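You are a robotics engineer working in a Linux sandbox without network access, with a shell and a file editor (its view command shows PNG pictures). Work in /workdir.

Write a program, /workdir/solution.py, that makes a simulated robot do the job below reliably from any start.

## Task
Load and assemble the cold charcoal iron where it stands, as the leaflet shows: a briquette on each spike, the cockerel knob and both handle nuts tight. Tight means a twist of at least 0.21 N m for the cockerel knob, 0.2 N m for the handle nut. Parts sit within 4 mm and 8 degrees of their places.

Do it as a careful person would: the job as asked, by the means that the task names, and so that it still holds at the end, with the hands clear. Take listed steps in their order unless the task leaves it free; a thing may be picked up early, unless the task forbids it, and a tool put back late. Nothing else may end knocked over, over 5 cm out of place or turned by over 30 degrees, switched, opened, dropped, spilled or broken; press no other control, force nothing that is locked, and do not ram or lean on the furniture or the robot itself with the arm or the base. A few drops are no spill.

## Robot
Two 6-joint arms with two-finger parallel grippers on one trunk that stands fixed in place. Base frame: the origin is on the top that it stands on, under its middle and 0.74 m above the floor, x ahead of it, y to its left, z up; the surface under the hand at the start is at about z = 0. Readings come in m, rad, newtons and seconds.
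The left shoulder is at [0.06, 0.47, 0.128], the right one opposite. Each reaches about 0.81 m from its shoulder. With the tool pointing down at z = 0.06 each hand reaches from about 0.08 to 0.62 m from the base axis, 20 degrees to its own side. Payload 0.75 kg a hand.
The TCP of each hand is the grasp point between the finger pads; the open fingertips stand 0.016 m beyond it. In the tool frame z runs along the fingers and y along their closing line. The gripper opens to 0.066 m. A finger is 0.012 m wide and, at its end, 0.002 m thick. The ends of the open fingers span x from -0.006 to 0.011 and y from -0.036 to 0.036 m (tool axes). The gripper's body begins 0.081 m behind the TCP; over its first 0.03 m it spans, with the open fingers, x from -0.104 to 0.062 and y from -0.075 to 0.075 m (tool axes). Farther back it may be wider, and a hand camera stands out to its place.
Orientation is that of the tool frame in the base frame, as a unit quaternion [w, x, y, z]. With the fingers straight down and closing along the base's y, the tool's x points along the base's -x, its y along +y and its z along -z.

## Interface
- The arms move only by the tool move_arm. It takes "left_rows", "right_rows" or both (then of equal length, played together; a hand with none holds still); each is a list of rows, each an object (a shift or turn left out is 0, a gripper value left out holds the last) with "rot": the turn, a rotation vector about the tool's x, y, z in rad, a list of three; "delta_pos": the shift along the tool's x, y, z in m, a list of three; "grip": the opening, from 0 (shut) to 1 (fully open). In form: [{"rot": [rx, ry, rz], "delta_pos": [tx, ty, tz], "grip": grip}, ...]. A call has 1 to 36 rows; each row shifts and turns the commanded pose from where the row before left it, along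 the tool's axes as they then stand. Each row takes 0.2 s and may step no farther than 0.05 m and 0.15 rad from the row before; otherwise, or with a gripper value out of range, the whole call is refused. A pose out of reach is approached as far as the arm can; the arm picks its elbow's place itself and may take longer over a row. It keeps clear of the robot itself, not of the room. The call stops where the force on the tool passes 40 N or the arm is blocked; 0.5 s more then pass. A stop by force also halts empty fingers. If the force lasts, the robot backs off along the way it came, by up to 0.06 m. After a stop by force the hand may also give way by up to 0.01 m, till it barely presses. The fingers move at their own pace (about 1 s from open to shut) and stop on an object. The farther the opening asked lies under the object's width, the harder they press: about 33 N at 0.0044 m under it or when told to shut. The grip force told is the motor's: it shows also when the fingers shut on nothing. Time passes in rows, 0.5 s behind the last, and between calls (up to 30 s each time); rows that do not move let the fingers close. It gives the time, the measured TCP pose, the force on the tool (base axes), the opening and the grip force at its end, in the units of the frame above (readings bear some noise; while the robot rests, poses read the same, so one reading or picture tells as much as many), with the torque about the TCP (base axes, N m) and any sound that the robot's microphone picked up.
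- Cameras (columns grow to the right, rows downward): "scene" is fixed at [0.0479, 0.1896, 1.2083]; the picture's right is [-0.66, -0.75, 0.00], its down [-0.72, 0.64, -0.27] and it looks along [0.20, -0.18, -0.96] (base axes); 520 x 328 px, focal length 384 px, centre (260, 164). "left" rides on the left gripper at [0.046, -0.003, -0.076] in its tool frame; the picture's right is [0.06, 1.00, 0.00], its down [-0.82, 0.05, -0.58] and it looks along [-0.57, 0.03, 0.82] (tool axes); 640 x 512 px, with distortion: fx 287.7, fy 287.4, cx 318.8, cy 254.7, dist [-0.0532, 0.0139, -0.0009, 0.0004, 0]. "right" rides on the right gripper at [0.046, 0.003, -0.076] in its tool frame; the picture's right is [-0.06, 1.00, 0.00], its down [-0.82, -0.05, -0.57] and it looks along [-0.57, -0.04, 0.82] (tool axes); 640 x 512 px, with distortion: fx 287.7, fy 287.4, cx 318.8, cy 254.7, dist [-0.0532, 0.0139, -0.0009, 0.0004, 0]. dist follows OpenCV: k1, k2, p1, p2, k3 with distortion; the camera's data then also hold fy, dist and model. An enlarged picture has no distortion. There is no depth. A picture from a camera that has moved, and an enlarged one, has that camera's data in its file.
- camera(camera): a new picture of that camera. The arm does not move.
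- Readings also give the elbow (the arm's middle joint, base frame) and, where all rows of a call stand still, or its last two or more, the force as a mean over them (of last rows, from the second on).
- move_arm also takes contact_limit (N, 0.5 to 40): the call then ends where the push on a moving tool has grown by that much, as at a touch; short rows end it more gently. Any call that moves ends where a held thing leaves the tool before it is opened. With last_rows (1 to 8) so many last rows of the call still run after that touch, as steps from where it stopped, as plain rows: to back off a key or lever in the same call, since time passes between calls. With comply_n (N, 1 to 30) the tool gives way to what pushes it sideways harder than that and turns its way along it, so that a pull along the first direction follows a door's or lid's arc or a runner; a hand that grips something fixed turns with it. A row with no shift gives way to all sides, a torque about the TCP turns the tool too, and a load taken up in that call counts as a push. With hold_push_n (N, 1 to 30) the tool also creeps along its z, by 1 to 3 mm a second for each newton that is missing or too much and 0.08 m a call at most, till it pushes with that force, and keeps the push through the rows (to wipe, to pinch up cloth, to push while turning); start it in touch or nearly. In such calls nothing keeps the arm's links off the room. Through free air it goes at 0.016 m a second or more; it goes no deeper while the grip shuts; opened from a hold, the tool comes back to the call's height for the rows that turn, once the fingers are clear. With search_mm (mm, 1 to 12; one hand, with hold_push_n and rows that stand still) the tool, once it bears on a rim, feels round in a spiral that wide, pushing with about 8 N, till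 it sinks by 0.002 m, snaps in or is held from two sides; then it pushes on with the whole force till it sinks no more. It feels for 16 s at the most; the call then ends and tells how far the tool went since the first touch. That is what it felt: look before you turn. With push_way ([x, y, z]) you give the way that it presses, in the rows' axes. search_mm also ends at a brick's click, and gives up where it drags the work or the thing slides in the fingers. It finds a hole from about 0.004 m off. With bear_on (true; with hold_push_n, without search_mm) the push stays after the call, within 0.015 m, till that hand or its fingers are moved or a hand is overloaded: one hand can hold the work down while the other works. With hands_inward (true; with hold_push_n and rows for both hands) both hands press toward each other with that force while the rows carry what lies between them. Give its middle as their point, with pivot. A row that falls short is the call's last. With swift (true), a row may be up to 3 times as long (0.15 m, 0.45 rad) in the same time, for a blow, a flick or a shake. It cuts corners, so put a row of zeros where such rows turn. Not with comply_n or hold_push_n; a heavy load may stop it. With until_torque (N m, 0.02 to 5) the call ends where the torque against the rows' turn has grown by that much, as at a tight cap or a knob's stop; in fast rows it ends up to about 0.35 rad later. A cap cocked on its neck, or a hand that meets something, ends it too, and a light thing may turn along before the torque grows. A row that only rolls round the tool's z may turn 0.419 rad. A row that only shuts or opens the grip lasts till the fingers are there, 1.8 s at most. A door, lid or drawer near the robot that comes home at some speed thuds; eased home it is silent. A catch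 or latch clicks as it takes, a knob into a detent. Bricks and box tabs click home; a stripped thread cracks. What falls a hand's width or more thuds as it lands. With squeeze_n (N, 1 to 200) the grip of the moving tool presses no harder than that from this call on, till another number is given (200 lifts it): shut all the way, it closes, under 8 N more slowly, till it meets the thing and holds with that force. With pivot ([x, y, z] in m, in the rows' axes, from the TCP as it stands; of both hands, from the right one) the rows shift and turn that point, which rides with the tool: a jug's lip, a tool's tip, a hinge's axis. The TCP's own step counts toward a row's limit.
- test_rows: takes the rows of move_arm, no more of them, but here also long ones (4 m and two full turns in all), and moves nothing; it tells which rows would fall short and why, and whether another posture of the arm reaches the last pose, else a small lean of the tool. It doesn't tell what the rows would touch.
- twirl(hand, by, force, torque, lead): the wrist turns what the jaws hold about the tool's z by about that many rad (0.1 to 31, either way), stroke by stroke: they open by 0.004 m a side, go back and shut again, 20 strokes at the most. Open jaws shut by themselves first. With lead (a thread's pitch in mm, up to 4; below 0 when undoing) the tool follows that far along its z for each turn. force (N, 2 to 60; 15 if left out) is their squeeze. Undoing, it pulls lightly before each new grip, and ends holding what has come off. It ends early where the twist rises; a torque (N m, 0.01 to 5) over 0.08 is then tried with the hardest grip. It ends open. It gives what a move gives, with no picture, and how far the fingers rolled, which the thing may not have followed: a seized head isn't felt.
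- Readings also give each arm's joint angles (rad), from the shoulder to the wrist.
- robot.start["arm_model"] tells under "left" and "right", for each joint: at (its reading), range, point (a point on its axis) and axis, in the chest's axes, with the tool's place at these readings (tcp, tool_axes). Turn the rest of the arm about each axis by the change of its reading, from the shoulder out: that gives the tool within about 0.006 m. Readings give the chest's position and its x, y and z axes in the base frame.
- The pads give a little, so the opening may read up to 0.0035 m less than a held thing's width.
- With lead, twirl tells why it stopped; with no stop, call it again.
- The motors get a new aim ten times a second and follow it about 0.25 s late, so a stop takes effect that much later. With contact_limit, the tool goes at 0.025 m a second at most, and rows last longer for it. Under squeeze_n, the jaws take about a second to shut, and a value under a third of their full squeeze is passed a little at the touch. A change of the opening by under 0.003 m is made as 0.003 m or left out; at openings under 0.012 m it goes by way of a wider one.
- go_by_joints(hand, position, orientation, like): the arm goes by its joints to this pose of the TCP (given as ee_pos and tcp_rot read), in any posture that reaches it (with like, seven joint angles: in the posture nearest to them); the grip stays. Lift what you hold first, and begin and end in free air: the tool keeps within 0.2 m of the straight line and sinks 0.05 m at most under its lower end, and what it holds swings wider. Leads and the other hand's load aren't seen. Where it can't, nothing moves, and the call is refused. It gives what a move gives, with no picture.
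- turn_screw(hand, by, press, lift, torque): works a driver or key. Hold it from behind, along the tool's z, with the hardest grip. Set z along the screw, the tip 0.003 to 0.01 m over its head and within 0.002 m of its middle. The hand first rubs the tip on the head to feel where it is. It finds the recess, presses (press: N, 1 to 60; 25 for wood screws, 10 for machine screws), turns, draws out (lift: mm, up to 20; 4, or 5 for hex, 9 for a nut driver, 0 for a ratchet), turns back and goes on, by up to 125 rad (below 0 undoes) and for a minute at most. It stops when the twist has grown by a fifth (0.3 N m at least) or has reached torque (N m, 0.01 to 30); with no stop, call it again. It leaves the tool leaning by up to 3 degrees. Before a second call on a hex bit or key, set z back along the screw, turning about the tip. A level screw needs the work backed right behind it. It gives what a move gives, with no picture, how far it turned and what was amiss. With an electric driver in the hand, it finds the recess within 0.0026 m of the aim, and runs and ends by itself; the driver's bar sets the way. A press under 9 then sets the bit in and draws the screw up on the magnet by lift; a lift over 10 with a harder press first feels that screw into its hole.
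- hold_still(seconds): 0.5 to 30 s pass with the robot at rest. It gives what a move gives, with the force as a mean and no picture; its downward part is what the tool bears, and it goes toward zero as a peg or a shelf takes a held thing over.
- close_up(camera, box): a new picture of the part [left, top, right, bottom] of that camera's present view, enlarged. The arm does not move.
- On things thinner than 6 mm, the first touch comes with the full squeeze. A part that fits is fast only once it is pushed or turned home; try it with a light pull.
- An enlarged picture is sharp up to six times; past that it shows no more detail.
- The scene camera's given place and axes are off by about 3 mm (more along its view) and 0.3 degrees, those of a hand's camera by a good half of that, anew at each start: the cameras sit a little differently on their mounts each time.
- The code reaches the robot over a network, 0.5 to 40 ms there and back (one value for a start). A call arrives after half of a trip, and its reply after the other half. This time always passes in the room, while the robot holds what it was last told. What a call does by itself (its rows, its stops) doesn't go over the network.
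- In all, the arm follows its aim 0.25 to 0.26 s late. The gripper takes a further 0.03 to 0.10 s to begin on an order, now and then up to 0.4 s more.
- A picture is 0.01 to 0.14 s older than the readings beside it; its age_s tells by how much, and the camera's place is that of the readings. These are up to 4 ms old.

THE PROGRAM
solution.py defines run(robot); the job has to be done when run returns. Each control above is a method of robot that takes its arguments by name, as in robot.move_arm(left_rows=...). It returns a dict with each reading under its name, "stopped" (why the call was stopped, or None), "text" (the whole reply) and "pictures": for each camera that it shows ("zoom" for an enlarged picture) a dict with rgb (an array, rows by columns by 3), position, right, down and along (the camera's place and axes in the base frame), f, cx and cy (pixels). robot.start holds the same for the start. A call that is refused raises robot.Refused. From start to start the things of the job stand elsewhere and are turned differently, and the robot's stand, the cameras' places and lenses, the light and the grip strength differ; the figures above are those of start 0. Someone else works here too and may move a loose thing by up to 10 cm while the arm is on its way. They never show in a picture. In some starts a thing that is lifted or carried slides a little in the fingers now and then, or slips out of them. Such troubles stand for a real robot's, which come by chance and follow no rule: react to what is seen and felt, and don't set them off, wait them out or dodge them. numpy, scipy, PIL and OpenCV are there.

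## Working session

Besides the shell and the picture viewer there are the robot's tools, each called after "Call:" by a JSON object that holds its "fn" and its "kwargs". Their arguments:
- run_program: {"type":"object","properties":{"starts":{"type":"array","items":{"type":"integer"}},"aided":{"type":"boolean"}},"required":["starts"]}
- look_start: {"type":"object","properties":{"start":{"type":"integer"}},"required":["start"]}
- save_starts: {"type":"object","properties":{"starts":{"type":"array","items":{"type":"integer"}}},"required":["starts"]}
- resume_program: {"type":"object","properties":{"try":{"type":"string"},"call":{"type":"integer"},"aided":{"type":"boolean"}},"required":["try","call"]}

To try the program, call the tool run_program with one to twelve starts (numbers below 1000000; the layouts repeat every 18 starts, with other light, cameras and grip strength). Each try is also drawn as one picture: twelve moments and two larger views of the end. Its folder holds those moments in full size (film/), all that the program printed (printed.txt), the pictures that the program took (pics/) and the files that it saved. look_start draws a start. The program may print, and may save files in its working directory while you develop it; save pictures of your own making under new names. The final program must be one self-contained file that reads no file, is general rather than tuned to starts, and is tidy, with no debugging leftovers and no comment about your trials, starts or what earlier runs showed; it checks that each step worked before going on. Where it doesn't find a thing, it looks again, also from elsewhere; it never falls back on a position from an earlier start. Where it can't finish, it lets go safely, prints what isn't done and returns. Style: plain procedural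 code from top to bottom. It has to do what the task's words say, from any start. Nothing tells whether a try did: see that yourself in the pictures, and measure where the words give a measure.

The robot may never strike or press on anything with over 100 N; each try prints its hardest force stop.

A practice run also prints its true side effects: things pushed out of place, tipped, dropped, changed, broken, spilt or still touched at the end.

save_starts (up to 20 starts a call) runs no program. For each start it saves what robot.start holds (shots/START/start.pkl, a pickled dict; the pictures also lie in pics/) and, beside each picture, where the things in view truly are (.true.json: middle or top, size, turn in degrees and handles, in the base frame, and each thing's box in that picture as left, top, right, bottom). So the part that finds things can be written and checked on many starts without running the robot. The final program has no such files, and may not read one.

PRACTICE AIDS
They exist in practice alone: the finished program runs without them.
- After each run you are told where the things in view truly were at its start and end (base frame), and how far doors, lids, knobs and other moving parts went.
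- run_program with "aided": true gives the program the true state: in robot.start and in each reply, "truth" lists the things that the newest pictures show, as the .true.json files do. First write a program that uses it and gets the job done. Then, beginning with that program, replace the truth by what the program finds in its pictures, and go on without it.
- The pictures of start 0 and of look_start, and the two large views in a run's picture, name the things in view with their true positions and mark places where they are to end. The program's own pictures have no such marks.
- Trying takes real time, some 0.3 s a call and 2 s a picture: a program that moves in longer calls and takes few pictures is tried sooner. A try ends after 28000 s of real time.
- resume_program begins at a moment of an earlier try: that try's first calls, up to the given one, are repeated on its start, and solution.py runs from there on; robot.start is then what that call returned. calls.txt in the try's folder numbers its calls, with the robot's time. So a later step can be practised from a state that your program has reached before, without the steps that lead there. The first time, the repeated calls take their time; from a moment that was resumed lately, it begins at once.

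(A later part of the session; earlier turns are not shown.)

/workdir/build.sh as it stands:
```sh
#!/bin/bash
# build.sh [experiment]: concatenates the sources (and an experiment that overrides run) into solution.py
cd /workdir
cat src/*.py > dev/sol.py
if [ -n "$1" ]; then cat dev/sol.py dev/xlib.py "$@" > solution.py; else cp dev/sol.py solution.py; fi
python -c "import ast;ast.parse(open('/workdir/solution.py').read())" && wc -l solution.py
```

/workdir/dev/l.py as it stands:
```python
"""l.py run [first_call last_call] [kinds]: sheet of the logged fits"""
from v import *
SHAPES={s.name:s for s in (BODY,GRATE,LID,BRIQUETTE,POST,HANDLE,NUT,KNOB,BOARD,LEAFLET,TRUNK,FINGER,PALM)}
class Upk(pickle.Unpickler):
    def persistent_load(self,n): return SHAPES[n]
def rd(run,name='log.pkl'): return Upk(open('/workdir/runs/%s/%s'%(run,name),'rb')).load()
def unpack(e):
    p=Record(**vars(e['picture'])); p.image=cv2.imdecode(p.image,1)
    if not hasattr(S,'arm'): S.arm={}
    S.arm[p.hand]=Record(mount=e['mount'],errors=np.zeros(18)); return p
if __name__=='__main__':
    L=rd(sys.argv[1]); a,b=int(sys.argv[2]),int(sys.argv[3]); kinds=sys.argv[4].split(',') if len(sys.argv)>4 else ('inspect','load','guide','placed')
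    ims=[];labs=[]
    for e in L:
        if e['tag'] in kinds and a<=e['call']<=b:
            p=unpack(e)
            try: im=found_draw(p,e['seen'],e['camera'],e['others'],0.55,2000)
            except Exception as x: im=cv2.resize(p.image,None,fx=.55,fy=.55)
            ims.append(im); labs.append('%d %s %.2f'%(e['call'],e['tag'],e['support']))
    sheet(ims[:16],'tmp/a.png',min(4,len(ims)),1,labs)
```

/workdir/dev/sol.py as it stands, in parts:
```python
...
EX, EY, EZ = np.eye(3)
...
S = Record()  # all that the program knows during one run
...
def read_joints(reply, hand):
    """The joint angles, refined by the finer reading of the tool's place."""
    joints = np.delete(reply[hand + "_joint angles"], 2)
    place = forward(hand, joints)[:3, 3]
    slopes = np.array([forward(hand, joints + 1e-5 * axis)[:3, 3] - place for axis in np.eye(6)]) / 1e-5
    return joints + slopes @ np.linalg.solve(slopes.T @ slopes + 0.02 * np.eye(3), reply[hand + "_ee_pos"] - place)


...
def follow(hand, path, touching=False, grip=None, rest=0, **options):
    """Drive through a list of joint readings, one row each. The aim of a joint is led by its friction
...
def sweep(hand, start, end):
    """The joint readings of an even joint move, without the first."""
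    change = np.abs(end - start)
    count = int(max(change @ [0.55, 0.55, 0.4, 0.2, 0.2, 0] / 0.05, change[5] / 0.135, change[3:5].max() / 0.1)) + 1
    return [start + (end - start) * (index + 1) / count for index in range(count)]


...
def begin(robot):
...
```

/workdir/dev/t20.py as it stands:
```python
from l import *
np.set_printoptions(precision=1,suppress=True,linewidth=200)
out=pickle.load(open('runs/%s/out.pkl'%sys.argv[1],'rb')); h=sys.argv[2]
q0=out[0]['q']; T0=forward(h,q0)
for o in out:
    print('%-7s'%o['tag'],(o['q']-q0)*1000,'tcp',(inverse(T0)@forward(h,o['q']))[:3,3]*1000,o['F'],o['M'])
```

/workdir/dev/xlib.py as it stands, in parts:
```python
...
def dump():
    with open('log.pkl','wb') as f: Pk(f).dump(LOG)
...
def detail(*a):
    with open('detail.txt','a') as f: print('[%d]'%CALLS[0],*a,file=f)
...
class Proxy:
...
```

```bash
cd /workdir && export OMP_NUM_THREADS=1 OPENBLAS_NUM_THREADS=1 && python dev/t20.py 025_start4 left
```

```text
big     [0. 0. 0. 0. 0. 0.] tcp [0. 0. 0.] [-6.8, 4.4, -4.4] [0.08, 0.13, 0.01]
roll+   [-0.1  0.4 -1.  -0.1  0.5  0. ] tcp [-0.1  0.1 -0.1] [-6.2, 3.5, -2.5] [0.19, 0.26, 0.0]
roll+   [-0.1  0.6 -1.2 -0.   0.2  0. ] tcp [-0.2  0.  -0.1] [-3.0, 1.8, -1.3] [0.15, 0.26, 0.01]
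roll+   [-0.2  0.5 -1.5 -0.1  0.1 -6. ] tcp [-0.3  0.1 -0.2] [-6.6, 3.5, -3.2] [0.14, 0.22, 0.04]
roll+   [-0.   0.7 -1.9 -0.   0.2 -6. ] tcp [-0.4  0.  -0.3] [-6.0, 3.1, -2.6] [0.13, 0.23, 0.02]
roll+   [ 0.   0.7 -2.3  0.  -0.  -6. ] tcp [-0.5  0.  -0.4] [-4.5, 3.0, -2.5] [0.16, 0.2, 0.02]
roll+   [ 0.3  0.8 -5.   0.2  0.1 -6. ] tcp [-1.  -0.1 -1.2] [-9.3, 5.4, -6.5] [-0.06, -0.15, 0.01]
roll+   [ 0.4  0.7 -5.5  0.2 -0.2 -6. ] tcp [-1.1 -0.1 -1.4] [-7.4, 5.8, -6.3] [-0.07, -0.12, 0.02]
roll+   [ 0.4  0.7 -5.5  0.2 -0.2 -6. ] tcp [-1.1 -0.1 -1.4] [0.1, 1.4, 0.3] [0.08, 0.16, -0.02]
roll+   [  0.3   1.1  -6.2   0.1   3.6 -11. ] tcp [-0.5 -0.1 -1.4] [-10.0, 6.7, -6.9] [-0.19, -0.22, 0.06]
roll+   [  0.3   1.4  -6.3   0.2   3.3 -20. ] tcp [-0.6 -0.1 -1.3] [-2.6, 1.0, -1.7] [0.11, 0.23, 0.03]
roll+   [  0.2   1.5  -6.4   0.1   3.1 -20. ] tcp [-0.7 -0.1 -1.3] [-2.5, 1.0, -1.1] [0.1, 0.26, 0.03]
roll+   [  0.2   1.3  -6.5   0.1   0.2 -20. ] tcp [-1.3 -0.  -1.4] [-1.4, 0.7, 0.5] [0.16, 0.25, 0.02]
roll+   [  0.2   1.3  -6.5   0.1   0.2 -20. ] tcp [-1.3 -0.  -1.4] [0.1, 1.0, 0.4] [0.12, 0.24, 0.02]
roll+   [  0.3   1.4  -6.6   0.2   0.1 -20. ] tcp [-1.3 -0.1 -1.4] [-0.8, 0.6, 0.6] [0.17, 0.27, -0.01]
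roll+   [  0.2   2.   -7.2   0.1   0.4 -20. ] tcp [-1.4 -0.  -1.4] [-3.6, 1.6, -2.1] [-0.06, -0.02, 0.03]
roll+   [ -0.1   1.8  -6.9  -4.1   0.7 -25. ] tcp [-1.3  0.9 -1.4] [0.5, 0.4, 0.5] [-0.07, 0.13, 0.02]
roll+   [ -0.5   1.9  -7.   -0.3   0.7 -34. ] tcp [-1.3  0.3 -1.4] [-4.3, 1.6, -1.0] [0.07, -0.02, 0.0]
roll+   [ -0.6   2.   -7.1  -0.3   0.5 -34. ] tcp [-1.4  0.4 -1.4] [-3.3, 2.1, -1.9] [0.14, -0.02, 0.02]
roll+   [ -0.6   2.3  -8.   -0.3   1.2 -34. ] tcp [-1.4  0.4 -1.5] [-3.3, 2.0, -1.0] [0.13, -0.02, 0.05]
roll+   [ -0.6   2.3  -8.   -0.3   1.2 -34. ] tcp [-1.4  0.4 -1.5] [-3.1, 2.4, -1.9] [-0.04, -0.25, 0.02]
wroll+  [ -0.7   2.4  -8.1  -0.4   1.  -39. ] tcp [-1.5  0.4 -1.5] [3.0, -2.5, 3.6] [0.17, 0.25, 0.0]
wroll+  [ -1.1   2.9  -7.7  -0.6  -2.5 -39. ] tcp [-2.2  0.6 -1.2] [6.8, -3.9, 4.6] [0.17, 0.3, 0.05]
wroll+  [ -0.3   2.5  -7.5  -0.2   0.9 -44. ] tcp [-1.4  0.2 -1.3] [4.5, -2.3, 3.1] [0.13, 0.25, 0.02]
wroll+  [ -2.3   2.   -8.6  -2.2   3.9 -41. ] tcp [-0.9  1.4 -1.8] [-5.6, 4.1, -4.6] [-0.04, 0.11, 0.02]
wroll+  [ -1.5   2.2  -8.8  -3.8   3.6 -41. ] tcp [-1.   1.4 -1.8] [-2.7, 0.6, -1.6] [0.14, 0.24, 0.01]
wroll+  [ -1.7   2.8  -8.9   0.1   3.2 -44. ] tcp [-1.2  0.7 -1.6] [-0.3, -0.1, 0.1] [0.13, 0.25, 0.02]
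wroll+  [ -1.6   2.5  -8.6  -3.8   1.5 -47. ] tcp [-1.4  1.5 -1.6] [-4.4, 3.6, -4.6] [-0.23, -0.17, 0.03]
wroll+  [ -2.2   2.5  -8.6  -0.1   1.6 -51. ] tcp [-1.5  0.9 -1.6] [-1.9, 1.4, -2.5] [-0.23, -0.14, 0.04]
wroll+  [ -1.6   2.7  -9.2  -1.8   1.8 -47. ] tcp [-1.5  1.  -1.7] [-0.3, 1.0, -0.1] [-0.08, 0.09, -0.02]
wroll+  [ -0.5   2.5  -9.3   0.7   1.8 -56. ] tcp [-1.6  0.1 -1.8] [-0.9, -0.2, 2.2] [0.09, 0.26, -0.02]
wroll+  [ -0.4   2.4  -9.1  -4.2   0.2 -56. ] tcp [-1.8  1.1 -1.8] [2.5, -1.8, 2.4] [0.09, 0.27, 0.03]
wroll+  [ -1.    2.4  -9.2  -0.5   1.9 -58. ] tcp [-1.5  0.5 -1.8] [-5.8, 3.9, -4.3] [-0.17, -0.22, 0.03]
wroll+  [ -0.3   2.8  -9.7  -4.2   1.3 -58. ] tcp [-1.7  1.  -1.8] [-4.1, 3.3, -2.3] [-0.18, -0.05, -0.02]
wroll+  [ -0.8   3.1 -10.   -0.4   5.  -63. ] tcp [-1.1  0.4 -1.8] [-6.1, 4.8, -5.7] [-0.18, -0.24, 0.03]
big     [ -7.5   3.3 -10.3  -0.2   4.6 -74. ] tcp [-1.1  3.  -1.8] [-2.0, 0.8, 0.1] [0.11, 0.22, 0.01]
y+      [ -7.6   2.8  -9.7  -0.3   1.3 -74. ] tcp [-1.6  3.1 -1.8] [-1.4, 0.6, 0.9] [0.18, 0.22, 0.04]
y+      [ -7.6   2.8  -9.7  -0.3   1.3 -74. ] tcp [-1.6  3.1 -1.8] [-1.2, 0.2, 0.9] [0.12, 0.25, 0.02]
y+      [ -8.9   2.8 -10.    0.    1.1 -75. ] tcp [-1.7  3.6 -1.9] [1.8, -1.7, 2.9] [0.11, 0.25, 0.01]
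y+      [-10.9   3.3  -9.8   0.    1.  -79. ] tcp [-1.7  4.3 -1.6] [1.5, -1.9, 2.0] [0.15, 0.23, 0.02]
y+      [-10.9   3.3  -9.8   0.    1.  -79. ] tcp [-1.7  4.3 -1.6] [0.8, -2.0, 2.4] [0.15, 0.25, -0.02]
y+      [-13.2   3.   -9.7  -0.6   1.3 -81. ] tcp [-1.5  5.4 -1.7] [-1.1, 0.3, -1.7] [-0.04, 0.0, 0.02]
y+      [-15.8   3.   -9.9   0.1   1.1 -84. ] tcp [-1.5  6.2 -1.8] [2.0, -1.8, 2.9] [0.18, 0.2, 0.03]
y+      [-16.    3.   -9.9  -0.    1.  -84. ] tcp [-1.5  6.4 -1.8] [-1.6, -0.3, 0.3] [0.12, 0.18, 0.04]
y+      [-16.1   3.1 -10.1  -0.1   0.9 -84. ] tcp [-1.6  6.4 -1.8] [-2.0, 0.2, 0.1] [0.13, 0.18, 0.02]
y+      [-18.1   3.4  -9.6  -0.1   0.1 -86. ] tcp [-1.6  7.2 -1.6] [1.0, -1.8, 1.6] [0.11, 0.18, 0.03]
y+      [-18.2   3.5  -9.7  -0.1  -0.1 -86. ] tcp [-1.7  7.2 -1.6] [-2.3, 1.2, -0.3] [0.15, 0.17, 0.03]
y+      [-18.2   3.5  -9.7  -0.1  -0.1 -86. ] tcp [-1.7  7.2 -1.6] [-1.2, 0.8, 0.3] [0.07, 0.15, 0.02]
y+      [-21.7   4.2 -10.4  -0.4   0.1 -89. ] tcp [-1.8  8.6 -1.5] [-1.7, 0.9, -0.2] [0.09, 0.11, 0.0]
y+      [-21.8   4.2 -10.6  -0.4  -0.  -89. ] tcp [-1.8  8.7 -1.6] [-2.2, 1.5, -0.5] [0.1, 0.13, -0.01]
y+      [-21.8   4.2 -10.6  -0.4  -0.  -89. ] tcp [-1.8  8.7 -1.6] [-2.2, 1.2, -0.8] [0.11, 0.12, 0.04]
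y+      [-21.9   4.3 -10.8  -0.5  -0.2 -89. ] tcp [-1.9  8.8 -1.6] [-5.2, 3.2, -2.3] [0.03, 0.05, -0.01]
y+      [-21.7   4.7 -11.8  -0.4   0.4 -89. ] tcp [-2.   8.7 -1.7] [-5.3, 3.6, -2.4] [-0.02, 0.05, 0.03]
y+      [-21.8   4.8 -11.9  -0.4   0.2 -89. ] tcp [-2.1  8.7 -1.7] [-5.9, 3.1, -1.6] [0.03, 0.06, 0.02]
y+      [-21.9   4.9 -12.   -0.5   0.1 -89. ] tcp [-2.1  8.8 -1.7] [-2.5, 1.8, -1.0] [0.05, 0.05, 0.03]
y+      [-24.9   4.6 -12.    0.    0.2 -91. ] tcp [-2.   9.9 -1.8] [-6.3, 4.2, -3.3] [0.01, -0.01, -0.01]
wy+     [-26.5   6.3 -14.2  -0.3   1.3 -95. ] tcp [-2.3 10.6 -1.8] [0.2, -0.9, 0.9] [0.16, 0.23, 0.0]
wy+     [-26.6   6.3 -14.2  -0.3   0.2 -93. ] tcp [-2.5 10.6 -1.8] [-0.6, 0.7, -0.3] [0.16, 0.29, 0.0]
wy+     [-26.6   6.  -14.1  -0.3   1.5 -93. ] tcp [-2.2 10.6 -1.9] [-0.6, 1.0, 0.6] [0.18, 0.21, 0.04]
wy+     [-27.7   6.3 -14.4   0.2   0.1 -93. ] tcp [-2.6 10.9 -1.9] [-2.2, 0.2, -1.3] [-0.1, -0.17, 0.0]
wy+     [-28.1   6.3 -14.5  -0.1   1.  -95. ] tcp [-2.4 11.2 -1.9] [2.2, -2.2, 2.8] [0.16, 0.28, 0.04]
wy+     [ -28.7    7.1  -15.4   -0.4    1.4 -100. ] tcp [-2.5 11.5 -1.9] [1.7, -1.0, 2.1] [0.15, 0.27, 0.01]
wy+     [-31.4   7.2 -15.4   0.3   5.8 -96. ] tcp [-1.6 12.3 -1.8] [-2.7, 0.6, -1.5] [0.13, 0.22, -0.01]
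wy+     [-31.5   7.3 -15.5   0.3   3.8 -95. ] tcp [-2.  12.4 -1.8] [-7.5, 3.8, -4.4] [-0.11, -0.26, 0.02]
wy+     [-32.3   7.7 -16.8  -0.2   7.3 -98. ] tcp [-1.5 12.8 -2. ] [-7.8, 4.6, -6.3] [-0.16, -0.26, 0.01]
wy+     [-33.2   7.6 -16.   -0.1   1.2 -98. ] tcp [-2.6 13.2 -1.8] [2.0, -1.5, 3.4] [0.13, 0.23, 0.03]
wy+     [-33.8   8.  -16.5  -0.4   3.4 -98. ] tcp [-2.3 13.4 -1.9] [-7.2, 4.7, -4.5] [-0.16, -0.22, 0.02]
wy+     [ -34.7    8.4  -16.5    0.2    0.2 -102. ] tcp [-2.9 13.7 -1.7] [4.5, -3.3, 4.2] [0.16, 0.24, 0.02]
wy+     [ -35.     8.2  -17.1   -0.     6.8 -103. ] tcp [-1.7 13.8 -2. ] [-0.4, -0.3, 0.1] [0.17, 0.23, 0.01]
wy+     [-35.5   8.9 -18.2  -0.3   7.  -98. ] tcp [-1.9 14.1 -2. ] [-7.6, 5.1, -5.3] [-0.17, -0.23, 0.03]
```

```bash
cd /workdir && export OMP_NUM_THREADS=1 OPENBLAS_NUM_THREADS=1 && cat > dev/x10.py <<'E'
def run(robot):
    begin(robot); S.robot=Proxy(robot); h='left'
    np.set_printoptions(precision=1, suppress=True, linewidth=200)
    q=np.array([0.6,0.1,1.4,0,1.64,0.0])
    r=follow(h,sweep(h,S.arm[h].joints,q),rest=3)
    out=[]
    def do(rows,tag,**k):
        r=robot.move_arm(left_rows=rows,**k) if rows else robot.hold_still(seconds=0.7); j=read_joints(r,h)
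        out.append(dict(tag=tag,rows=rows,q=j,raw=r['left_joint angles'],pos=r['left_ee_pos'],rot=r['left_tcp_rot'],F=r['left_wrist_force'],M=r['left_wrist_torque']))
    for k in range(8): do([{}],'still')
    for k in range(6): do(None,'hold')
    for k in range(10): do([{'rot':[0,0,1e-5]}],'tiny')
    for k in range(10): do([{'rot':[0,0,-0.05]},{'rot':[0,0,0.05]}],'wroll')
    for k in range(10): do([{'rot':[0,0,-0.05]},{'rot':[0,0,0.05]},{},{}],'wrollr')
    for k in range(10): do([{'delta_pos':[0,-0.01,0]},{'delta_pos':[0,0.01,0]}],'wy')
    for k in range(10): do([{'delta_pos':[0,0,-0.01]},{'delta_pos':[0,0,0.01]}],'wz')
    for k in range(8): do([{'grip':0.5+0.2*(k%2)}],'grip')
    pickle.dump(out,open('out.pkl','wb'))
E
./build.sh dev/x10.py
```

```text
1999 solution.py
```

Call:
{"fn": "run_program", "kwargs": {"starts": [4]}}

```text
start 4: the program ran to its end; ended at 72 s after 73 calls; force stops 0; side effects: none; picture: runs/026_start4/film.png
truly, at the start (base frame, m): fire grate middle [0.231, 0.204, 0.033], turned -124.0 degrees; charcoal briquette middle [0.158, -0.231, 0.021], turned -101.0 degrees; charcoal briquette middle [0.184, -0.381, 0.012], turned 88.0 degrees; charcoal briquette middle [0.256, -0.288, 0.029], turned 47.0 degrees; charcoal briquette middle [0.503, -0.28, 0.029], turned -99.0 degrees; charcoal briquette middle [0.298, -0.375, 0.029], turned -10.0 degrees; charcoal briquette middle [0.116, -0.288, 0.021], turned 104.0 degrees; iron lid middle [0.422, 0.177, 0.056], turned -90.0 degrees; handle post middle [0.504, -0.05, 0.036], turned -42.0 degrees; handle post middle [0.458, -0.24, 0.036], turned 13.0 degrees; wooden handle middle [0.421, -0.382, 0.018], turned 38.0 degrees; cockerel knob middle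 [0.514, 0.08, 0.015], turned 98.0 degrees; handle nut middle [0.44, -0.171, 0.016], turned -102.0 degrees; handle nut middle [0.318, -0.427, 0.016], turned 109.0 degrees; teal t-shirt middle [0.389, 0.459, 0.036], its own corners (two of the hem, then the upper outer ends) [[0.385, 0.538, 0.005], [0.393, 0.466, 0.005], [0.291, 0.41, 0.005], [0.466, 0.514, 0.005]], the middle of its top edge [0.366, 0.375, 0.009], 21% lying open; washing tray middle [0.38, 0.462, 0.03], turned -90.0 degrees
truly, at the end (base frame, m): fire grate middle [0.231, 0.204, 0.033], turned -124.0 degrees; charcoal briquette middle [0.158, -0.231, 0.021], turned -101.0 degrees; charcoal briquette middle [0.184, -0.381, 0.012], turned 88.0 degrees; charcoal briquette middle [0.256, -0.288, 0.029], turned 47.0 degrees; charcoal briquette middle [0.503, -0.28, 0.029], turned -99.0 degrees; charcoal briquette middle [0.298, -0.375, 0.029], turned -10.0 degrees; charcoal briquette middle [0.116, -0.288, 0.021], turned 104.0 degrees; iron lid middle [0.422, 0.177, 0.056], turned -90.0 degrees; handle post middle [0.504, -0.05, 0.036], turned -42.0 degrees; handle post middle [0.458, -0.24, 0.036], turned 13.0 degrees; wooden handle middle [0.421, -0.382, 0.018], turned 38.0 degrees; cockerel knob middle [0.514, 0.08, 0.015], turned 98.0 degrees; handle nut middle [0.44, -0.171, 0.016], turned -102.0 degrees; handle nut middle [0.318, -0.427, 0.016], turned 109.0 degrees; teal t-shirt middle [0.389, 0.459, 0.036], its own corners (two of the hem, then the upper outer ends) [[0.385, 0.538, 0.005], [0.393, 0.466, 0.005], [0.291, 0.41, 0.005], [0.466, 0.514, 0.005]], the middle of its top edge [0.366, 0.375, 0.009], 21% lying open; washing tray middle [0.38, 0.462, 0.03], turned -90.0 degrees
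```

```bash
cd /workdir && export OMP_NUM_THREADS=1 OPENBLAS_NUM_THREADS=1 && python dev/t20.py 026_start4 left
```

```text
still   [0. 0. 0. 0. 0. 0.] tcp [0. 0. 0.] [-9.0, 7.1, -6.8] [-0.16, -0.23, 0.0]
still   [ 0.   0.  -0.3  0.  -0.3  0. ] tcp [-0.1 -0.  -0.1] [-9.2, 5.8, -5.3] [-0.18, -0.23, 0.01]
still   [ 0.  -0.1 -0.4  0.  -0.2  0. ] tcp [-0.1 -0.  -0.2] [-7.8, 6.1, -4.5] [-0.14, -0.2, -0.05]
still   [ 0.1 -0.1 -0.8  0.  -0.5  0. ] tcp [-0.2 -0.  -0.3] [-7.8, 5.0, -4.5] [-0.14, -0.18, -0.02]
still   [ 0.1  0.6 -1.8  0.   0.4  0. ] tcp [-0.3 -0.  -0.3] [-7.2, 5.0, -5.1] [-0.17, -0.17, 0.04]
still   [ 0.1  0.6 -2.1  0.1  0.1  0. ] tcp [-0.4 -0.1 -0.4] [-7.3, 5.4, -5.5] [-0.17, -0.19, 0.01]
still   [ 0.1  0.6 -2.1  0.1  0.1  0. ] tcp [-0.4 -0.1 -0.4] [-6.7, 4.8, -5.2] [-0.18, -0.25, 0.04]
still   [-0.1  0.2 -1.9 -0.   0.5  0. ] tcp [-0.3  0.  -0.5] [-6.3, 3.9, -3.9] [-0.15, -0.25, 0.02]
hold    [-0.   1.  -3.3 -0.   1.5  0. ] tcp [-0.4  0.  -0.6] [-7.2, 4.4, -4.8] [-0.15, -0.21, 0.03]
hold    [-0.1  0.9 -3.6 -0.1  1.4  0. ] tcp [-0.5  0.1 -0.7] [-5.2, 4.5, -3.3] [-0.15, -0.2, 0.03]
hold    [-0.1  0.9 -3.6 -0.1  1.4  0. ] tcp [-0.5  0.1 -0.7] [-5.7, 4.0, -3.1] [-0.12, -0.15, -0.01]
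hold    [-0.1  0.9 -3.9 -0.   1.1  0. ] tcp [-0.6  0.  -0.8] [-5.2, 3.6, -3.2] [-0.09, -0.19, 0.0]
hold    [-0.1  1.4 -4.7 -0.   1.8  0. ] tcp [-0.7  0.  -0.8] [-5.0, 3.5, -3.0] [-0.11, -0.16, -0.02]
hold    [-0.2  1.4 -4.9 -0.1  1.6  0. ] tcp [-0.7  0.1 -0.9] [-4.4, 2.6, -3.2] [-0.11, -0.15, 0.0]
tiny    [-0.2  1.4 -4.9 -0.1  1.6  0. ] tcp [-0.7  0.1 -0.9] [-4.4, 3.0, -2.9] [-0.09, -0.17, 0.03]
tiny    [-0.2  1.9 -5.4 -0.1  2.1  0. ] tcp [-0.8  0.1 -0.9] [-3.4, 2.9, -1.8] [-0.07, -0.14, -0.01]
tiny    [-0.2  1.9 -5.4 -0.1  2.1  0. ] tcp [-0.8  0.1 -0.9] [-3.8, 2.4, -2.1] [-0.12, -0.14, 0.01]
tiny    [-0.3  2.  -5.5 -0.1  1.9  0. ] tcp [-0.8  0.1 -0.9] [-2.9, 2.4, -1.9] [-0.11, -0.1, -0.02]
tiny    [-0.1  2.1 -5.6 -0.1  1.8  0. ] tcp [-0.9  0.1 -0.9] [-3.5, 1.5, -1.8] [-0.09, -0.08, -0.01]
tiny    [-0.1  2.1 -5.6 -0.1  1.8  0. ] tcp [-0.9  0.1 -0.9] [-2.2, 2.7, -2.0] [-0.06, -0.11, 0.02]
tiny    [-0.1  2.1 -5.6 -0.1  1.8  0. ] tcp [-0.9  0.1 -0.9] [-4.1, 1.9, -2.4] [-0.09, -0.13, -0.04]
tiny    [-0.1  2.3 -6.  -0.1  2.1  0. ] tcp [-0.9  0.1 -0.9] [-3.1, 2.0, -1.9] [-0.1, -0.13, 0.02]
tiny    [-0.1  2.8 -6.7 -0.1  3.4  0. ] tcp [-0.8  0.1 -0.9] [-2.9, 2.1, -1.5] [-0.07, -0.06, -0.02]
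tiny    [-0.1  2.8 -7.  -0.   3.1  0. ] tcp [-1.  0. -1.] [-3.3, 2.2, -1.5] [-0.05, -0.11, 0.03]
wroll   [ 0.2  2.4 -6.5  1.1  5.7  1. ] tcp [-0.3 -0.3 -1. ] [-3.0, 1.2, -2.2] [0.06, -0.13, 0.03]
wroll   [ 0.3  2.4 -6.7 -1.8  5.5  3. ] tcp [-0.4  0.2 -1.1] [-1.3, 0.0, -3.0] [0.1, 0.08, 0.03]
wroll   [-0.   2.6 -7.4  1.   6.9  0. ] tcp [-0.2 -0.2 -1.2] [0.3, -1.8, -0.4] [0.08, 0.14, 0.02]
wroll   [-0.   2.6 -7.3  1.   5.   5. ] tcp [-0.6 -0.2 -1.2] [3.2, -2.1, 3.0] [0.16, 0.26, 0.03]
wroll   [ 0.2  2.7 -7.4  0.1  4.8  1. ] tcp [-0.7 -0.1 -1.2] [-3.4, 1.3, -3.0] [-0.01, -0.21, 0.02]
wroll   [ 0.6  2.5 -6.9 -3.7  7.4  1. ] tcp [-0.1  0.5 -1.1] [4.8, -3.2, 2.5] [0.2, 0.19, 0.04]
wroll   [-0.   2.6 -7.9 -0.   9.5  1. ] tcp [ 0.2  0.  -1.4] [-1.7, 1.8, -2.0] [0.03, 0.17, 0.01]
wroll   [-0.1  2.7 -9.5 -0.1  9.8  0. ] tcp [-0.1  0.  -1.8] [-5.1, 4.0, -4.9] [0.01, -0.01, 0.02]
wroll   [-0.2  2.3 -9.3 -0.1  8.1  3. ] tcp [-0.3  0.1 -1.9] [-2.1, 0.9, -2.6] [0.04, 0.08, 0.04]
wroll   [ 0.1  2.7 -9.8  0.1  6.6  3. ] tcp [-0.7 -0.1 -1.9] [0.1, -0.3, 0.8] [0.17, 0.25, 0.01]
wrollr  [-0.1  2.6 -9.9 -0.1  6.6  0. ] tcp [-0.8  0.1 -2. ] [0.0, -0.7, -0.9] [0.04, -0.2, 0.04]
wrollr  [ -1.7   2.8 -10.7  -1.8   7.3   3. ] tcp [-0.8  1.  -2.1] [-2.5, 3.3, -2.7] [-0.25, -0.11, 0.01]
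wrollr  [ -1.1   2.9 -10.8  -3.5   7.2   1. ] tcp [-0.9  1.1 -2.1] [-2.6, 3.0, -1.4] [-0.06, 0.04, 0.0]
wrollr  [ -0.9   3.  -10.9   1.6   7.1   1. ] tcp [-0.9  0.  -2.1] [-0.1, -0.1, 1.0] [0.14, 0.0, 0.02]
wrollr  [ -1.    3.  -11.    1.5   8.   -2. ] tcp [-0.7  0.1 -2.1] [0.6, -1.0, 0.6] [0.15, 0.05, 0.03]
wrollr  [ -1.1   3.  -11.2   1.5   7.9  -2. ] tcp [-0.8  0.1 -2.2] [-5.8, 4.1, -4.6] [-0.07, -0.3, 0.03]
wrollr  [  0.4   2.9 -11.5   0.2   7.7   0. ] tcp [-0.9 -0.2 -2.3] [-5.9, 4.3, -4.9] [-0.04, -0.28, 0.0]
wrollr  [  1.3   2.9 -11.4  -0.4   7.7   1. ] tcp [-0.8 -0.4 -2.3] [3.1, -2.2, 3.2] [0.15, 0.06, 0.01]
wrollr  [  1.    3.2 -11.5  -1.5   4.6   1. ] tcp [-1.5 -0.1 -2.2] [4.7, -4.6, 4.7] [0.23, 0.2, 0.05]
wrollr  [  1.6   2.6 -11.   -2.2   8.2   3. ] tcp [-0.6 -0.2 -2.3] [-7.4, 3.9, -3.8] [-0.19, -0.24, 0.03]
wy      [  7.4   2.7 -11.5  -1.8  11.8   5. ] tcp [-0.  -2.5 -2.4] [-2.3, 0.7, -1.8] [-0.18, -0.2, 0.03]
wy      [  6.4   2.6 -11.3  -2.3  12.    5. ] tcp [ 0.1 -2.  -2.4] [5.3, -4.5, 4.6] [0.04, 0.11, 0.03]
wy      [  3.3   2.9 -11.   -1.9  12.    1. ] tcp [ 0.1 -0.9 -2.2] [6.1, -5.9, 4.9] [0.04, 0.17, 0.02]
wy      [  1.9   2.6 -12.   -2.1  15.3   1. ] tcp [ 0.6 -0.3 -2.6] [-8.0, 5.2, -6.3] [-0.17, -0.22, 0.03]
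wy      [  0.9   3.  -12.   -2.5  12.   -2. ] tcp [-0.1  0.1 -2.4] [-0.9, -0.6, 0.9] [0.15, 0.23, 0.04]
wy      [  3.7   3.3 -12.3  -1.7  11.6   1. ] tcp [-0.2 -1.1 -2.4] [2.2, -2.3, 2.3] [0.1, 0.24, 0.0]
wy      [  2.9   3.4 -12.4  -2.1  11.5   0. ] tcp [-0.3 -0.7 -2.4] [-0.9, 0.2, 0.2] [0.13, 0.24, 0.0]
wy      [  6.4   2.4 -11.3  -2.3  10.1   3. ] tcp [-0.3 -2.  -2.5] [4.0, -3.4, 3.8] [0.17, 0.25, 0.01]
wy      [  6.4   2.4 -11.3  -2.3  10.1   3. ] tcp [-0.3 -2.  -2.5] [-1.1, -0.1, -0.4] [0.06, 0.2, 0.03]
wy      [  2.5   2.9 -12.   -2.2  10.1   0. ] tcp [-0.5 -0.5 -2.5] [-0.9, 0.9, 0.1] [0.09, 0.13, 0.0]
wz      [  0.3   2.4 -21.1  -1.8  12.3  -2. ] tcp [-1.6  0.2 -5.4] [3.9, -2.9, 5.2] [0.16, 0.23, -0.01]
wz      [  0.2   2.4 -19.3  -1.9  14.1  -2. ] tcp [-0.9  0.3 -4.9] [5.4, -3.9, 5.7] [0.15, 0.23, -0.01]
wz      [  0.3   2.7 -22.5  -1.8  15.5  -2. ] tcp [-1.2  0.2 -5.7] [5.9, -3.1, 6.1] [0.14, 0.24, 0.02]
wz      [  0.7   2.7 -26.1  -1.6  15.1  -2. ] tcp [-1.9  0.  -6.8] [2.5, -1.8, 5.5] [0.14, 0.22, -0.03]
wz      [  0.5   3.  -19.5  -1.8   9.6  -2. ] tcp [-1.9  0.2 -4.7] [3.6, -2.4, 5.0] [0.14, 0.22, -0.04]
wz      [  1.5   3.3 -24.7  -2.3  15.1   0. ] tcp [-1.8 -0.2 -6.1] [2.9, -2.1, 5.8] [0.19, 0.26, 0.0]
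wz      [  1.4   3.5 -24.7  -2.3  14.9   0. ] tcp [-1.8 -0.1 -6. ] [3.0, -2.1, 5.5] [0.15, 0.22, 0.0]
wz      [  1.2   3.6 -25.2  -2.4  16.5  -2. ] tcp [-1.6 -0.  -6.1] [4.1, -3.4, 5.1] [0.13, 0.27, 0.02]
wz      [ -0.4   3.3 -16.   -2.2  11.8  -4. ] tcp [-0.9  0.6 -3.5] [7.0, -4.6, 4.7] [0.17, 0.28, 0.02]
wz      [ -0.1   3.3 -24.7  -2.1  17.1  -4. ] tcp [-1.4  0.4 -6.1] [3.6, -3.4, 5.1] [0.15, 0.26, -0.02]
grip    [ -0.1   3.2 -23.   -2.   14.9  -4. ] tcp [-1.5  0.4 -5.6] [2.9, -3.5, 5.1] [0.14, 0.21, 0.0]
grip    [ -0.1   4.1 -23.2  -2.   15.4  -4. ] tcp [-1.5  0.4 -5.4] [1.7, -0.5, 1.7] [0.03, 0.08, -0.03]
grip    [ -0.2   4.2 -23.   -2.1  15.5  -4. ] tcp [-1.5  0.5 -5.3] [1.9, -0.9, 2.0] [0.01, 0.05, 0.03]
grip    [ -0.1   4.2 -22.8  -2.1  15.6  -4. ] tcp [-1.4  0.4 -5.2] [1.0, -1.3, 2.5] [0.02, 0.08, -0.02]
grip    [ -0.1   3.9 -21.9  -2.1  15.   -4. ] tcp [-1.4  0.4 -5. ] [1.9, -1.8, 1.9] [-0.01, 0.07, 0.0]
grip    [  0.4   3.7 -21.4  -1.8  15.5  -4. ] tcp [-1.1  0.2 -5. ] [1.5, -0.5, 3.2] [-0.01, 0.08, -0.04]
grip    [  0.4   3.7 -21.   -1.8  15.7  -4. ] tcp [-1.   0.2 -4.9] [1.3, -1.4, 2.4] [0.04, 0.03, 0.0]
grip    [  0.4   3.7 -21.   -1.8  15.7  -4. ] tcp [-1.   0.2 -4.9] [-3.8, 3.3, -2.2] [-0.17, -0.22, -0.04]
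```

```bash
cd /workdir && export OMP_NUM_THREADS=1 OPENBLAS_NUM_THREADS=1 && cat > dev/x10.py <<'E'
def run(robot):
    begin(robot); S.robot=Proxy(robot); h='left'
    np.set_printoptions(precision=2, suppress=True, linewidth=200)
    q=np.array([0.6,0.1,1.4,0,1.64,0.0])
    r=follow(h,sweep(h,S.arm[h].joints,q),rest=3)
    robot.hold_still(seconds=25)
    rad=np.array([np.cos(0.6),-np.sin(0.6),0]); tan=np.cross(EZ,rad)
    def trial(tag,rows,n=10,**k):
        A=[]
        for i in range(n+1):
            r=robot.move_arm(left_rows=rows(1 if i%2 else -1),**k); F=np.array(r['left_wrist_force']); M=np.array(r['left_wrist_torque'])
            A.append(np.r_[read_joints(r,h)*1000,F@rad,F@tan,F[2],M@tan*10,M@rad*10])
        D=np.diff(A,axis=0)*(np.arange(n)%2*2-1)[:,None]
        detail('%-14s'%tag,'q',D.std(0)[:6]/1.41,'F,M',D.std(0)[6:]/1.41)
    trial('still',lambda s:[{}])
    for a in (0.0001,0.0005,0.002,0.008): trial('roll %g'%a,lambda s:[{'rot':[0,0,s*a]}])
    for a in (0.00003,0.0001,0.0004,0.0015): trial('y %g'%a,lambda s:[{'delta_pos':[0,s*a,0]}])
    trial('y 10x1e-4',lambda s:[{'delta_pos':[0,s*0.0001,0]}]*10,6)
    trial('y big+small',lambda s:[{'delta_pos':[0,s*0.01,0]},{'delta_pos':[0,s*0.0001,0]}])
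    trial('y big',lambda s:[{'delta_pos':[0,s*0.01,0]}])
    trial('y big contact',lambda s:[{'delta_pos':[0,s*0.01,0]}],contact_limit=40)
E
./build.sh dev/x10.py
```

```text
2002 solution.py
```

Call:
{"fn": "run_program", "kwargs": {"starts": [4]}}

```text
start 4: the program ran to its end; ended at 145 s after 141 calls; force stops 0; side effects: none; picture: runs/027_start4/film.png
truly, at the start (base frame, m): fire grate middle [0.231, 0.204, 0.033], turned -124.0 degrees; charcoal briquette middle [0.158, -0.231, 0.021], turned -101.0 degrees; charcoal briquette middle [0.184, -0.381, 0.012], turned 88.0 degrees; charcoal briquette middle [0.256, -0.288, 0.029], turned 47.0 degrees; charcoal briquette middle [0.503, -0.28, 0.029], turned -99.0 degrees; charcoal briquette middle [0.298, -0.375, 0.029], turned -10.0 degrees; charcoal briquette middle [0.116, -0.288, 0.021], turned 104.0 degrees; iron lid middle [0.422, 0.177, 0.056], turned -90.0 degrees; handle post middle [0.504, -0.05, 0.036], turned -42.0 degrees; handle post middle [0.458, -0.24, 0.036], turned 13.0 degrees; wooden handle middle [0.421, -0.382, 0.018], turned 38.0 degrees; cockerel knob middle [0.514, 0.08, 0.015], turned 98.0 degrees; handle nut middle [0.44, -0.171, 0.016], turned -102.0 degrees; handle nut middle [0.318, -0.427, 0.016], turned 109.0 degrees; teal t-shirt middle [0.389, 0.459, 0.036], its own corners (two of the hem, then the upper outer ends) [[0.385, 0.538, 0.005], [0.393, 0.466, 0.005], [0.291, 0.41, 0.005], [0.466, 0.514, 0.005]], the middle of its top edge [0.366, 0.375, 0.009], 21% lying open; washing tray middle [0.38, 0.462, 0.03], turned -90.0 degrees
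truly, at the end (base frame, m): fire grate middle [0.231, 0.204, 0.033], turned -124.0 degrees; charcoal briquette middle [0.158, -0.231, 0.021], turned -101.0 degrees; charcoal briquette middle [0.184, -0.381, 0.012], turned 88.0 degrees; charcoal briquette middle [0.256, -0.288, 0.029], turned 47.0 degrees; charcoal briquette middle [0.503, -0.28, 0.029], turned -99.0 degrees; charcoal briquette middle [0.298, -0.375, 0.029], turned -10.0 degrees; charcoal briquette middle [0.116, -0.288, 0.021], turned 104.0 degrees; iron lid middle [0.422, 0.177, 0.056], turned -90.0 degrees; handle post middle [0.504, -0.05, 0.036], turned -42.0 degrees; handle post middle [0.458, -0.24, 0.036], turned 13.0 degrees; wooden handle middle [0.421, -0.382, 0.018], turned 38.0 degrees; cockerel knob middle [0.514, 0.08, 0.015], turned 98.0 degrees; handle nut middle [0.44, -0.171, 0.016], turned -102.0 degrees; handle nut middle [0.318, -0.427, 0.016], turned 109.0 degrees; teal t-shirt middle [0.389, 0.459, 0.036], its own corners (two of the hem, then the upper outer ends) [[0.385, 0.538, 0.005], [0.393, 0.466, 0.005], [0.291, 0.41, 0.005], [0.466, 0.514, 0.005]], the middle of its top edge [0.366, 0.375, 0.009], 21% lying open; charcoal iron body middle [0.325, -0.058, 0.049], turned -90.0 degrees
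```

```bash
cd /workdir && cat runs/027_start4/detail.txt; grep -h "entry\|again\|seat " runs/022_start[12]/detail.txt | cut -c1-100
```

```text
[1] still          q [0.13 0.12 0.1  0.36 0.11 0.  ] F,M [0.43 0.59 0.69 0.24 0.15]
[1] roll 0.0001    q [0.05 0.11 0.32 0.02 0.96 0.43] F,M [1.4  0.26 1.11 1.16 0.21]
[1] roll 0.0005    q [0.06 0.08 0.14 0.03 0.08 0.  ] F,M [2.76 0.24 1.33 0.68 0.11]
[1] roll 0.002     q [0.06 0.06 0.11 0.03 0.08 0.  ] F,M [1.53 0.32 1.21 0.97 0.11]
[1] roll 0.008     q [0.18 0.09 0.16 0.89 0.3  1.06] F,M [2.39 0.5  1.9  1.64 0.67]
[1] y 3e-05        q [0.16 0.18 0.28 0.89 0.2  1.28] F,M [0.48 0.43 0.23 0.16 0.45]
[1] y 0.0001       q [0.08 0.19 0.33 0.18 0.4  0.  ] F,M [1.37 0.45 0.91 0.38 0.21]
[1] y 0.0004       q [0.37 0.06 0.07 0.03 0.06 0.  ] F,M [2.18 0.36 1.68 0.99 0.19]
[1] y 0.0015       q [0.14 0.13 0.27 0.17 0.15 0.43] F,M [1.77 0.26 1.22 0.86 0.12]
[1] y 10x1e-4      q [0.64 0.14 0.37 0.24 0.38 0.79] F,M [2.22 0.58 1.66 1.25 0.17]
[1] y big+small    q [1.19 0.23 0.38 0.18 0.33 1.61] F,M [1.57 0.32 1.36 1.16 0.23]
[1] y big          q [1.93 0.16 0.15 0.26 0.84 1.45] F,M [2.26 0.49 1.76 1.33 0.21]
[1] y big contact  q [0.95 0.24 0.87 0.6  0.87 0.91] F,M [4.16 0.53 2.88 1.79 0.22]
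[111] entry grate [-1.8  0.7  0.9] [ 2.1 -0.6  1.2]
[112] seat grate [-6.3 -8.6 16.5 -1.5 -0.9 -1.1]
[118] entry grate [ 0.  -0.1 -1.3] [1.1 0.5 3.9]
[119] again [2.4 0.2 0.9]
[120] seat grate [-1.1 -4.6 16.6 -1.1 -1.  -0.3]
[128] look again at [239.1 181.3  66.9]
[163] entry grate [-0.9  2.   1.5] [ 1.1 -1.9  6. ]
[164] again [ 1.4 -2.3  5.6]
[176] entry grate [-1.1 -0.9 -0.4] [2.  0.9 3.9]
[177] again [2.2 0.6 2.7]
[178] seat grate [-5.8 -5.1 21.  -1.3 -0.7 -0.6]
[186] look again at [243.6 172.2  86.7]
[219] entry grate [0.  0.3 0.4] [-0.5 -0.2  2.8]
[221] seat grate [ 0.7  1.2  0.3 -0.1 -0.1  0.1]
[247] entry briquette [-0.   0.2  0.6] [ 0.2 -0.9  0.9]
[248] seat briquette [ 0.1 -0.  -0.6 -0.1  0.3 -0.1]
[268] entry briquette [-0.3 -0.2 -0.5] [-0.5 -0.9 -2. ]
[269] seat briquette [ 0.1  1.1 -0.6 -0.   0.1  0. ]
[291] entry briquette [ 0.2 -0.1  2.9] [-1.   0.3 -1.4]
[292] seat briquette [-0.1  0.7 -0.1  0.1  0.1 -0.2]
[320] entry briquette [1.5 1.2 1.4] [-1.5 -2.   0.1]
[321] seat briquette [ 0.1 -1.1 -0.2 -0.3  0.2  0.2]
[350] entry briquette [ 0.  -0.5  1. ] [-0.7 -0.7  0.3]
[351] seat briquette [-0.  -0.  -0.8 -0.4  0.1 -0.3]
[375] entry briquette [ 0.3 -0.2  1.5] [-1.3 -1.1  2.7]
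[376] seat briquette [-1.6 -1.4 -0.5 -0.2  0.3  0. ]
[410] entry lid [-0.   0.1 -1. ] [0.2 0.3 0.7]
[411] seat lid [ 0.4  0.2 -0.  -0.1 -0.1  0.3]
[468] entry knob [-0.   0.2  1.4] [-1.  -0.7  2. ]
[650] entry post [-1.1 -1.7  1. ] [0.9 2.9 7.6]
[651] again [1.3 3.6 7.1]
[661] entry post [-0.4  0.1  0.8] [-0.3 -1.   0.2]
[663] seat post [-0.9 -0.8 -0.1 -0.1 -0.  -0.3]
[688] entry post [-0.4 -0.2 -2.6] [0.1 0.3 0.1]
[689] seat post [-0.6 -0.4  0.3  0.1  0.  -0.2]
[708] entry handle [-0.4 -0.1  1.3] [-0.5 -0.   1.9]
[709] seat handle [-0.9 -1.3 -0.2 -0.5  0.4  0.2]
[755] entry nut [-0.2  0.2  2.5] [-0.4 -0.1  2. ]
[870] look again at [319.7  14.3 174.2]
[921] entry nut [0.1 0.1 2. ] [-0.6 -0.1  2.1]
[107] entry grate [ 0.4 -0.3  2. ] [-1.9  0.7  1.6]
[108] seat grate [-0.7  0.8  0.9  0.1  0.2  0.1]
[130] entry briquette [-0.1  0.2  1.5] [-0.9 -0.2 -3.1]
[131] seat briquette [ 0.4  1.8 -0.   0.6  0.2 -0.1]
[152] entry briquette [-0.   0.2  0.5] [-0.   0.3  1.9]
[153] seat briquette [-0.2 -0.1 -0.   0.2 -0.   0. ]
[172] entry briquette [-0.  -0.1  3.4] [ 0.3 -1.4 -1.6]
[173] seat briquette [ 0.6 -0.4  0.2 -0.1 -0.1  0.1]
[198] entry briquette [-0.8 -0.7 -0.6] [-0.  -0.7  3.4]
[199] again [-0.1 -0.3  1.5]
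[200] seat briquette [-1.  -1.8  0.1 -0.4  0.2 -0.2]
[225] entry briquette [-0.3  0.3  1.1] [-0.5 -0.9  0.9]
[226] seat briquette [-1.5 -1.6 -0.7 -0.3  0.3 -0.1]
[259] entry briquette [-0.4  0.2  1.5] [-0.2 -0.4  0.1]
[260] seat briquette [ 0.4  0.9  0.1 -0.2 -0.1  0.1]
[288] look again at [409.2 148.3 149.1]
[319] entry lid [-0.7 -0.2 -1.5] [ 0.8  0.2 -0.2]
[320] seat lid [ 1.  -1.4  0.   0.1 -0.1  0. ]
[375] entry knob [-0.   0.3  2.7] [ 0.3 -0.4  2.4]
[582] entry post [-0.  -0.6  0.4] [-0.   0.4  4.9]
[583] again [-0.   0.1  0.7]
[585] seat post [-0.2 -0.7  0.3  0.3 -0.1 -0.4]
[613] entry post [ 0.1 -0.  -1. ] [ 1.2  1.4 -0.4]
[615] seat post [ 0.   0.5 -1.7  0.4 -0.3  0.3]
[638] entry handle [-0.1 -0.3 -1.5] [1.  0.3 0.9]
[639] seat handle [ 0.9  0.1 15.8  1.7 -1.2 -0.3]
[647] entry handle [ 0.1 -0.1  0.7] [-0.5  0.4  3.6]
[648] again [0.1 0.5 1.2]
[649] seat handle [-0.2 -1.2 -0.4 -0.4  0.3 -0. ]
[696] entry nut [-0.4 -0.1 -5. ] [ 0.6 -0.8  4.5]
[697] again [ 0.5 -0.8 -1.7]
[831] entry nut [ 0.3  0.2 -1.3] [ 0.5 -0.1  1.4]
```

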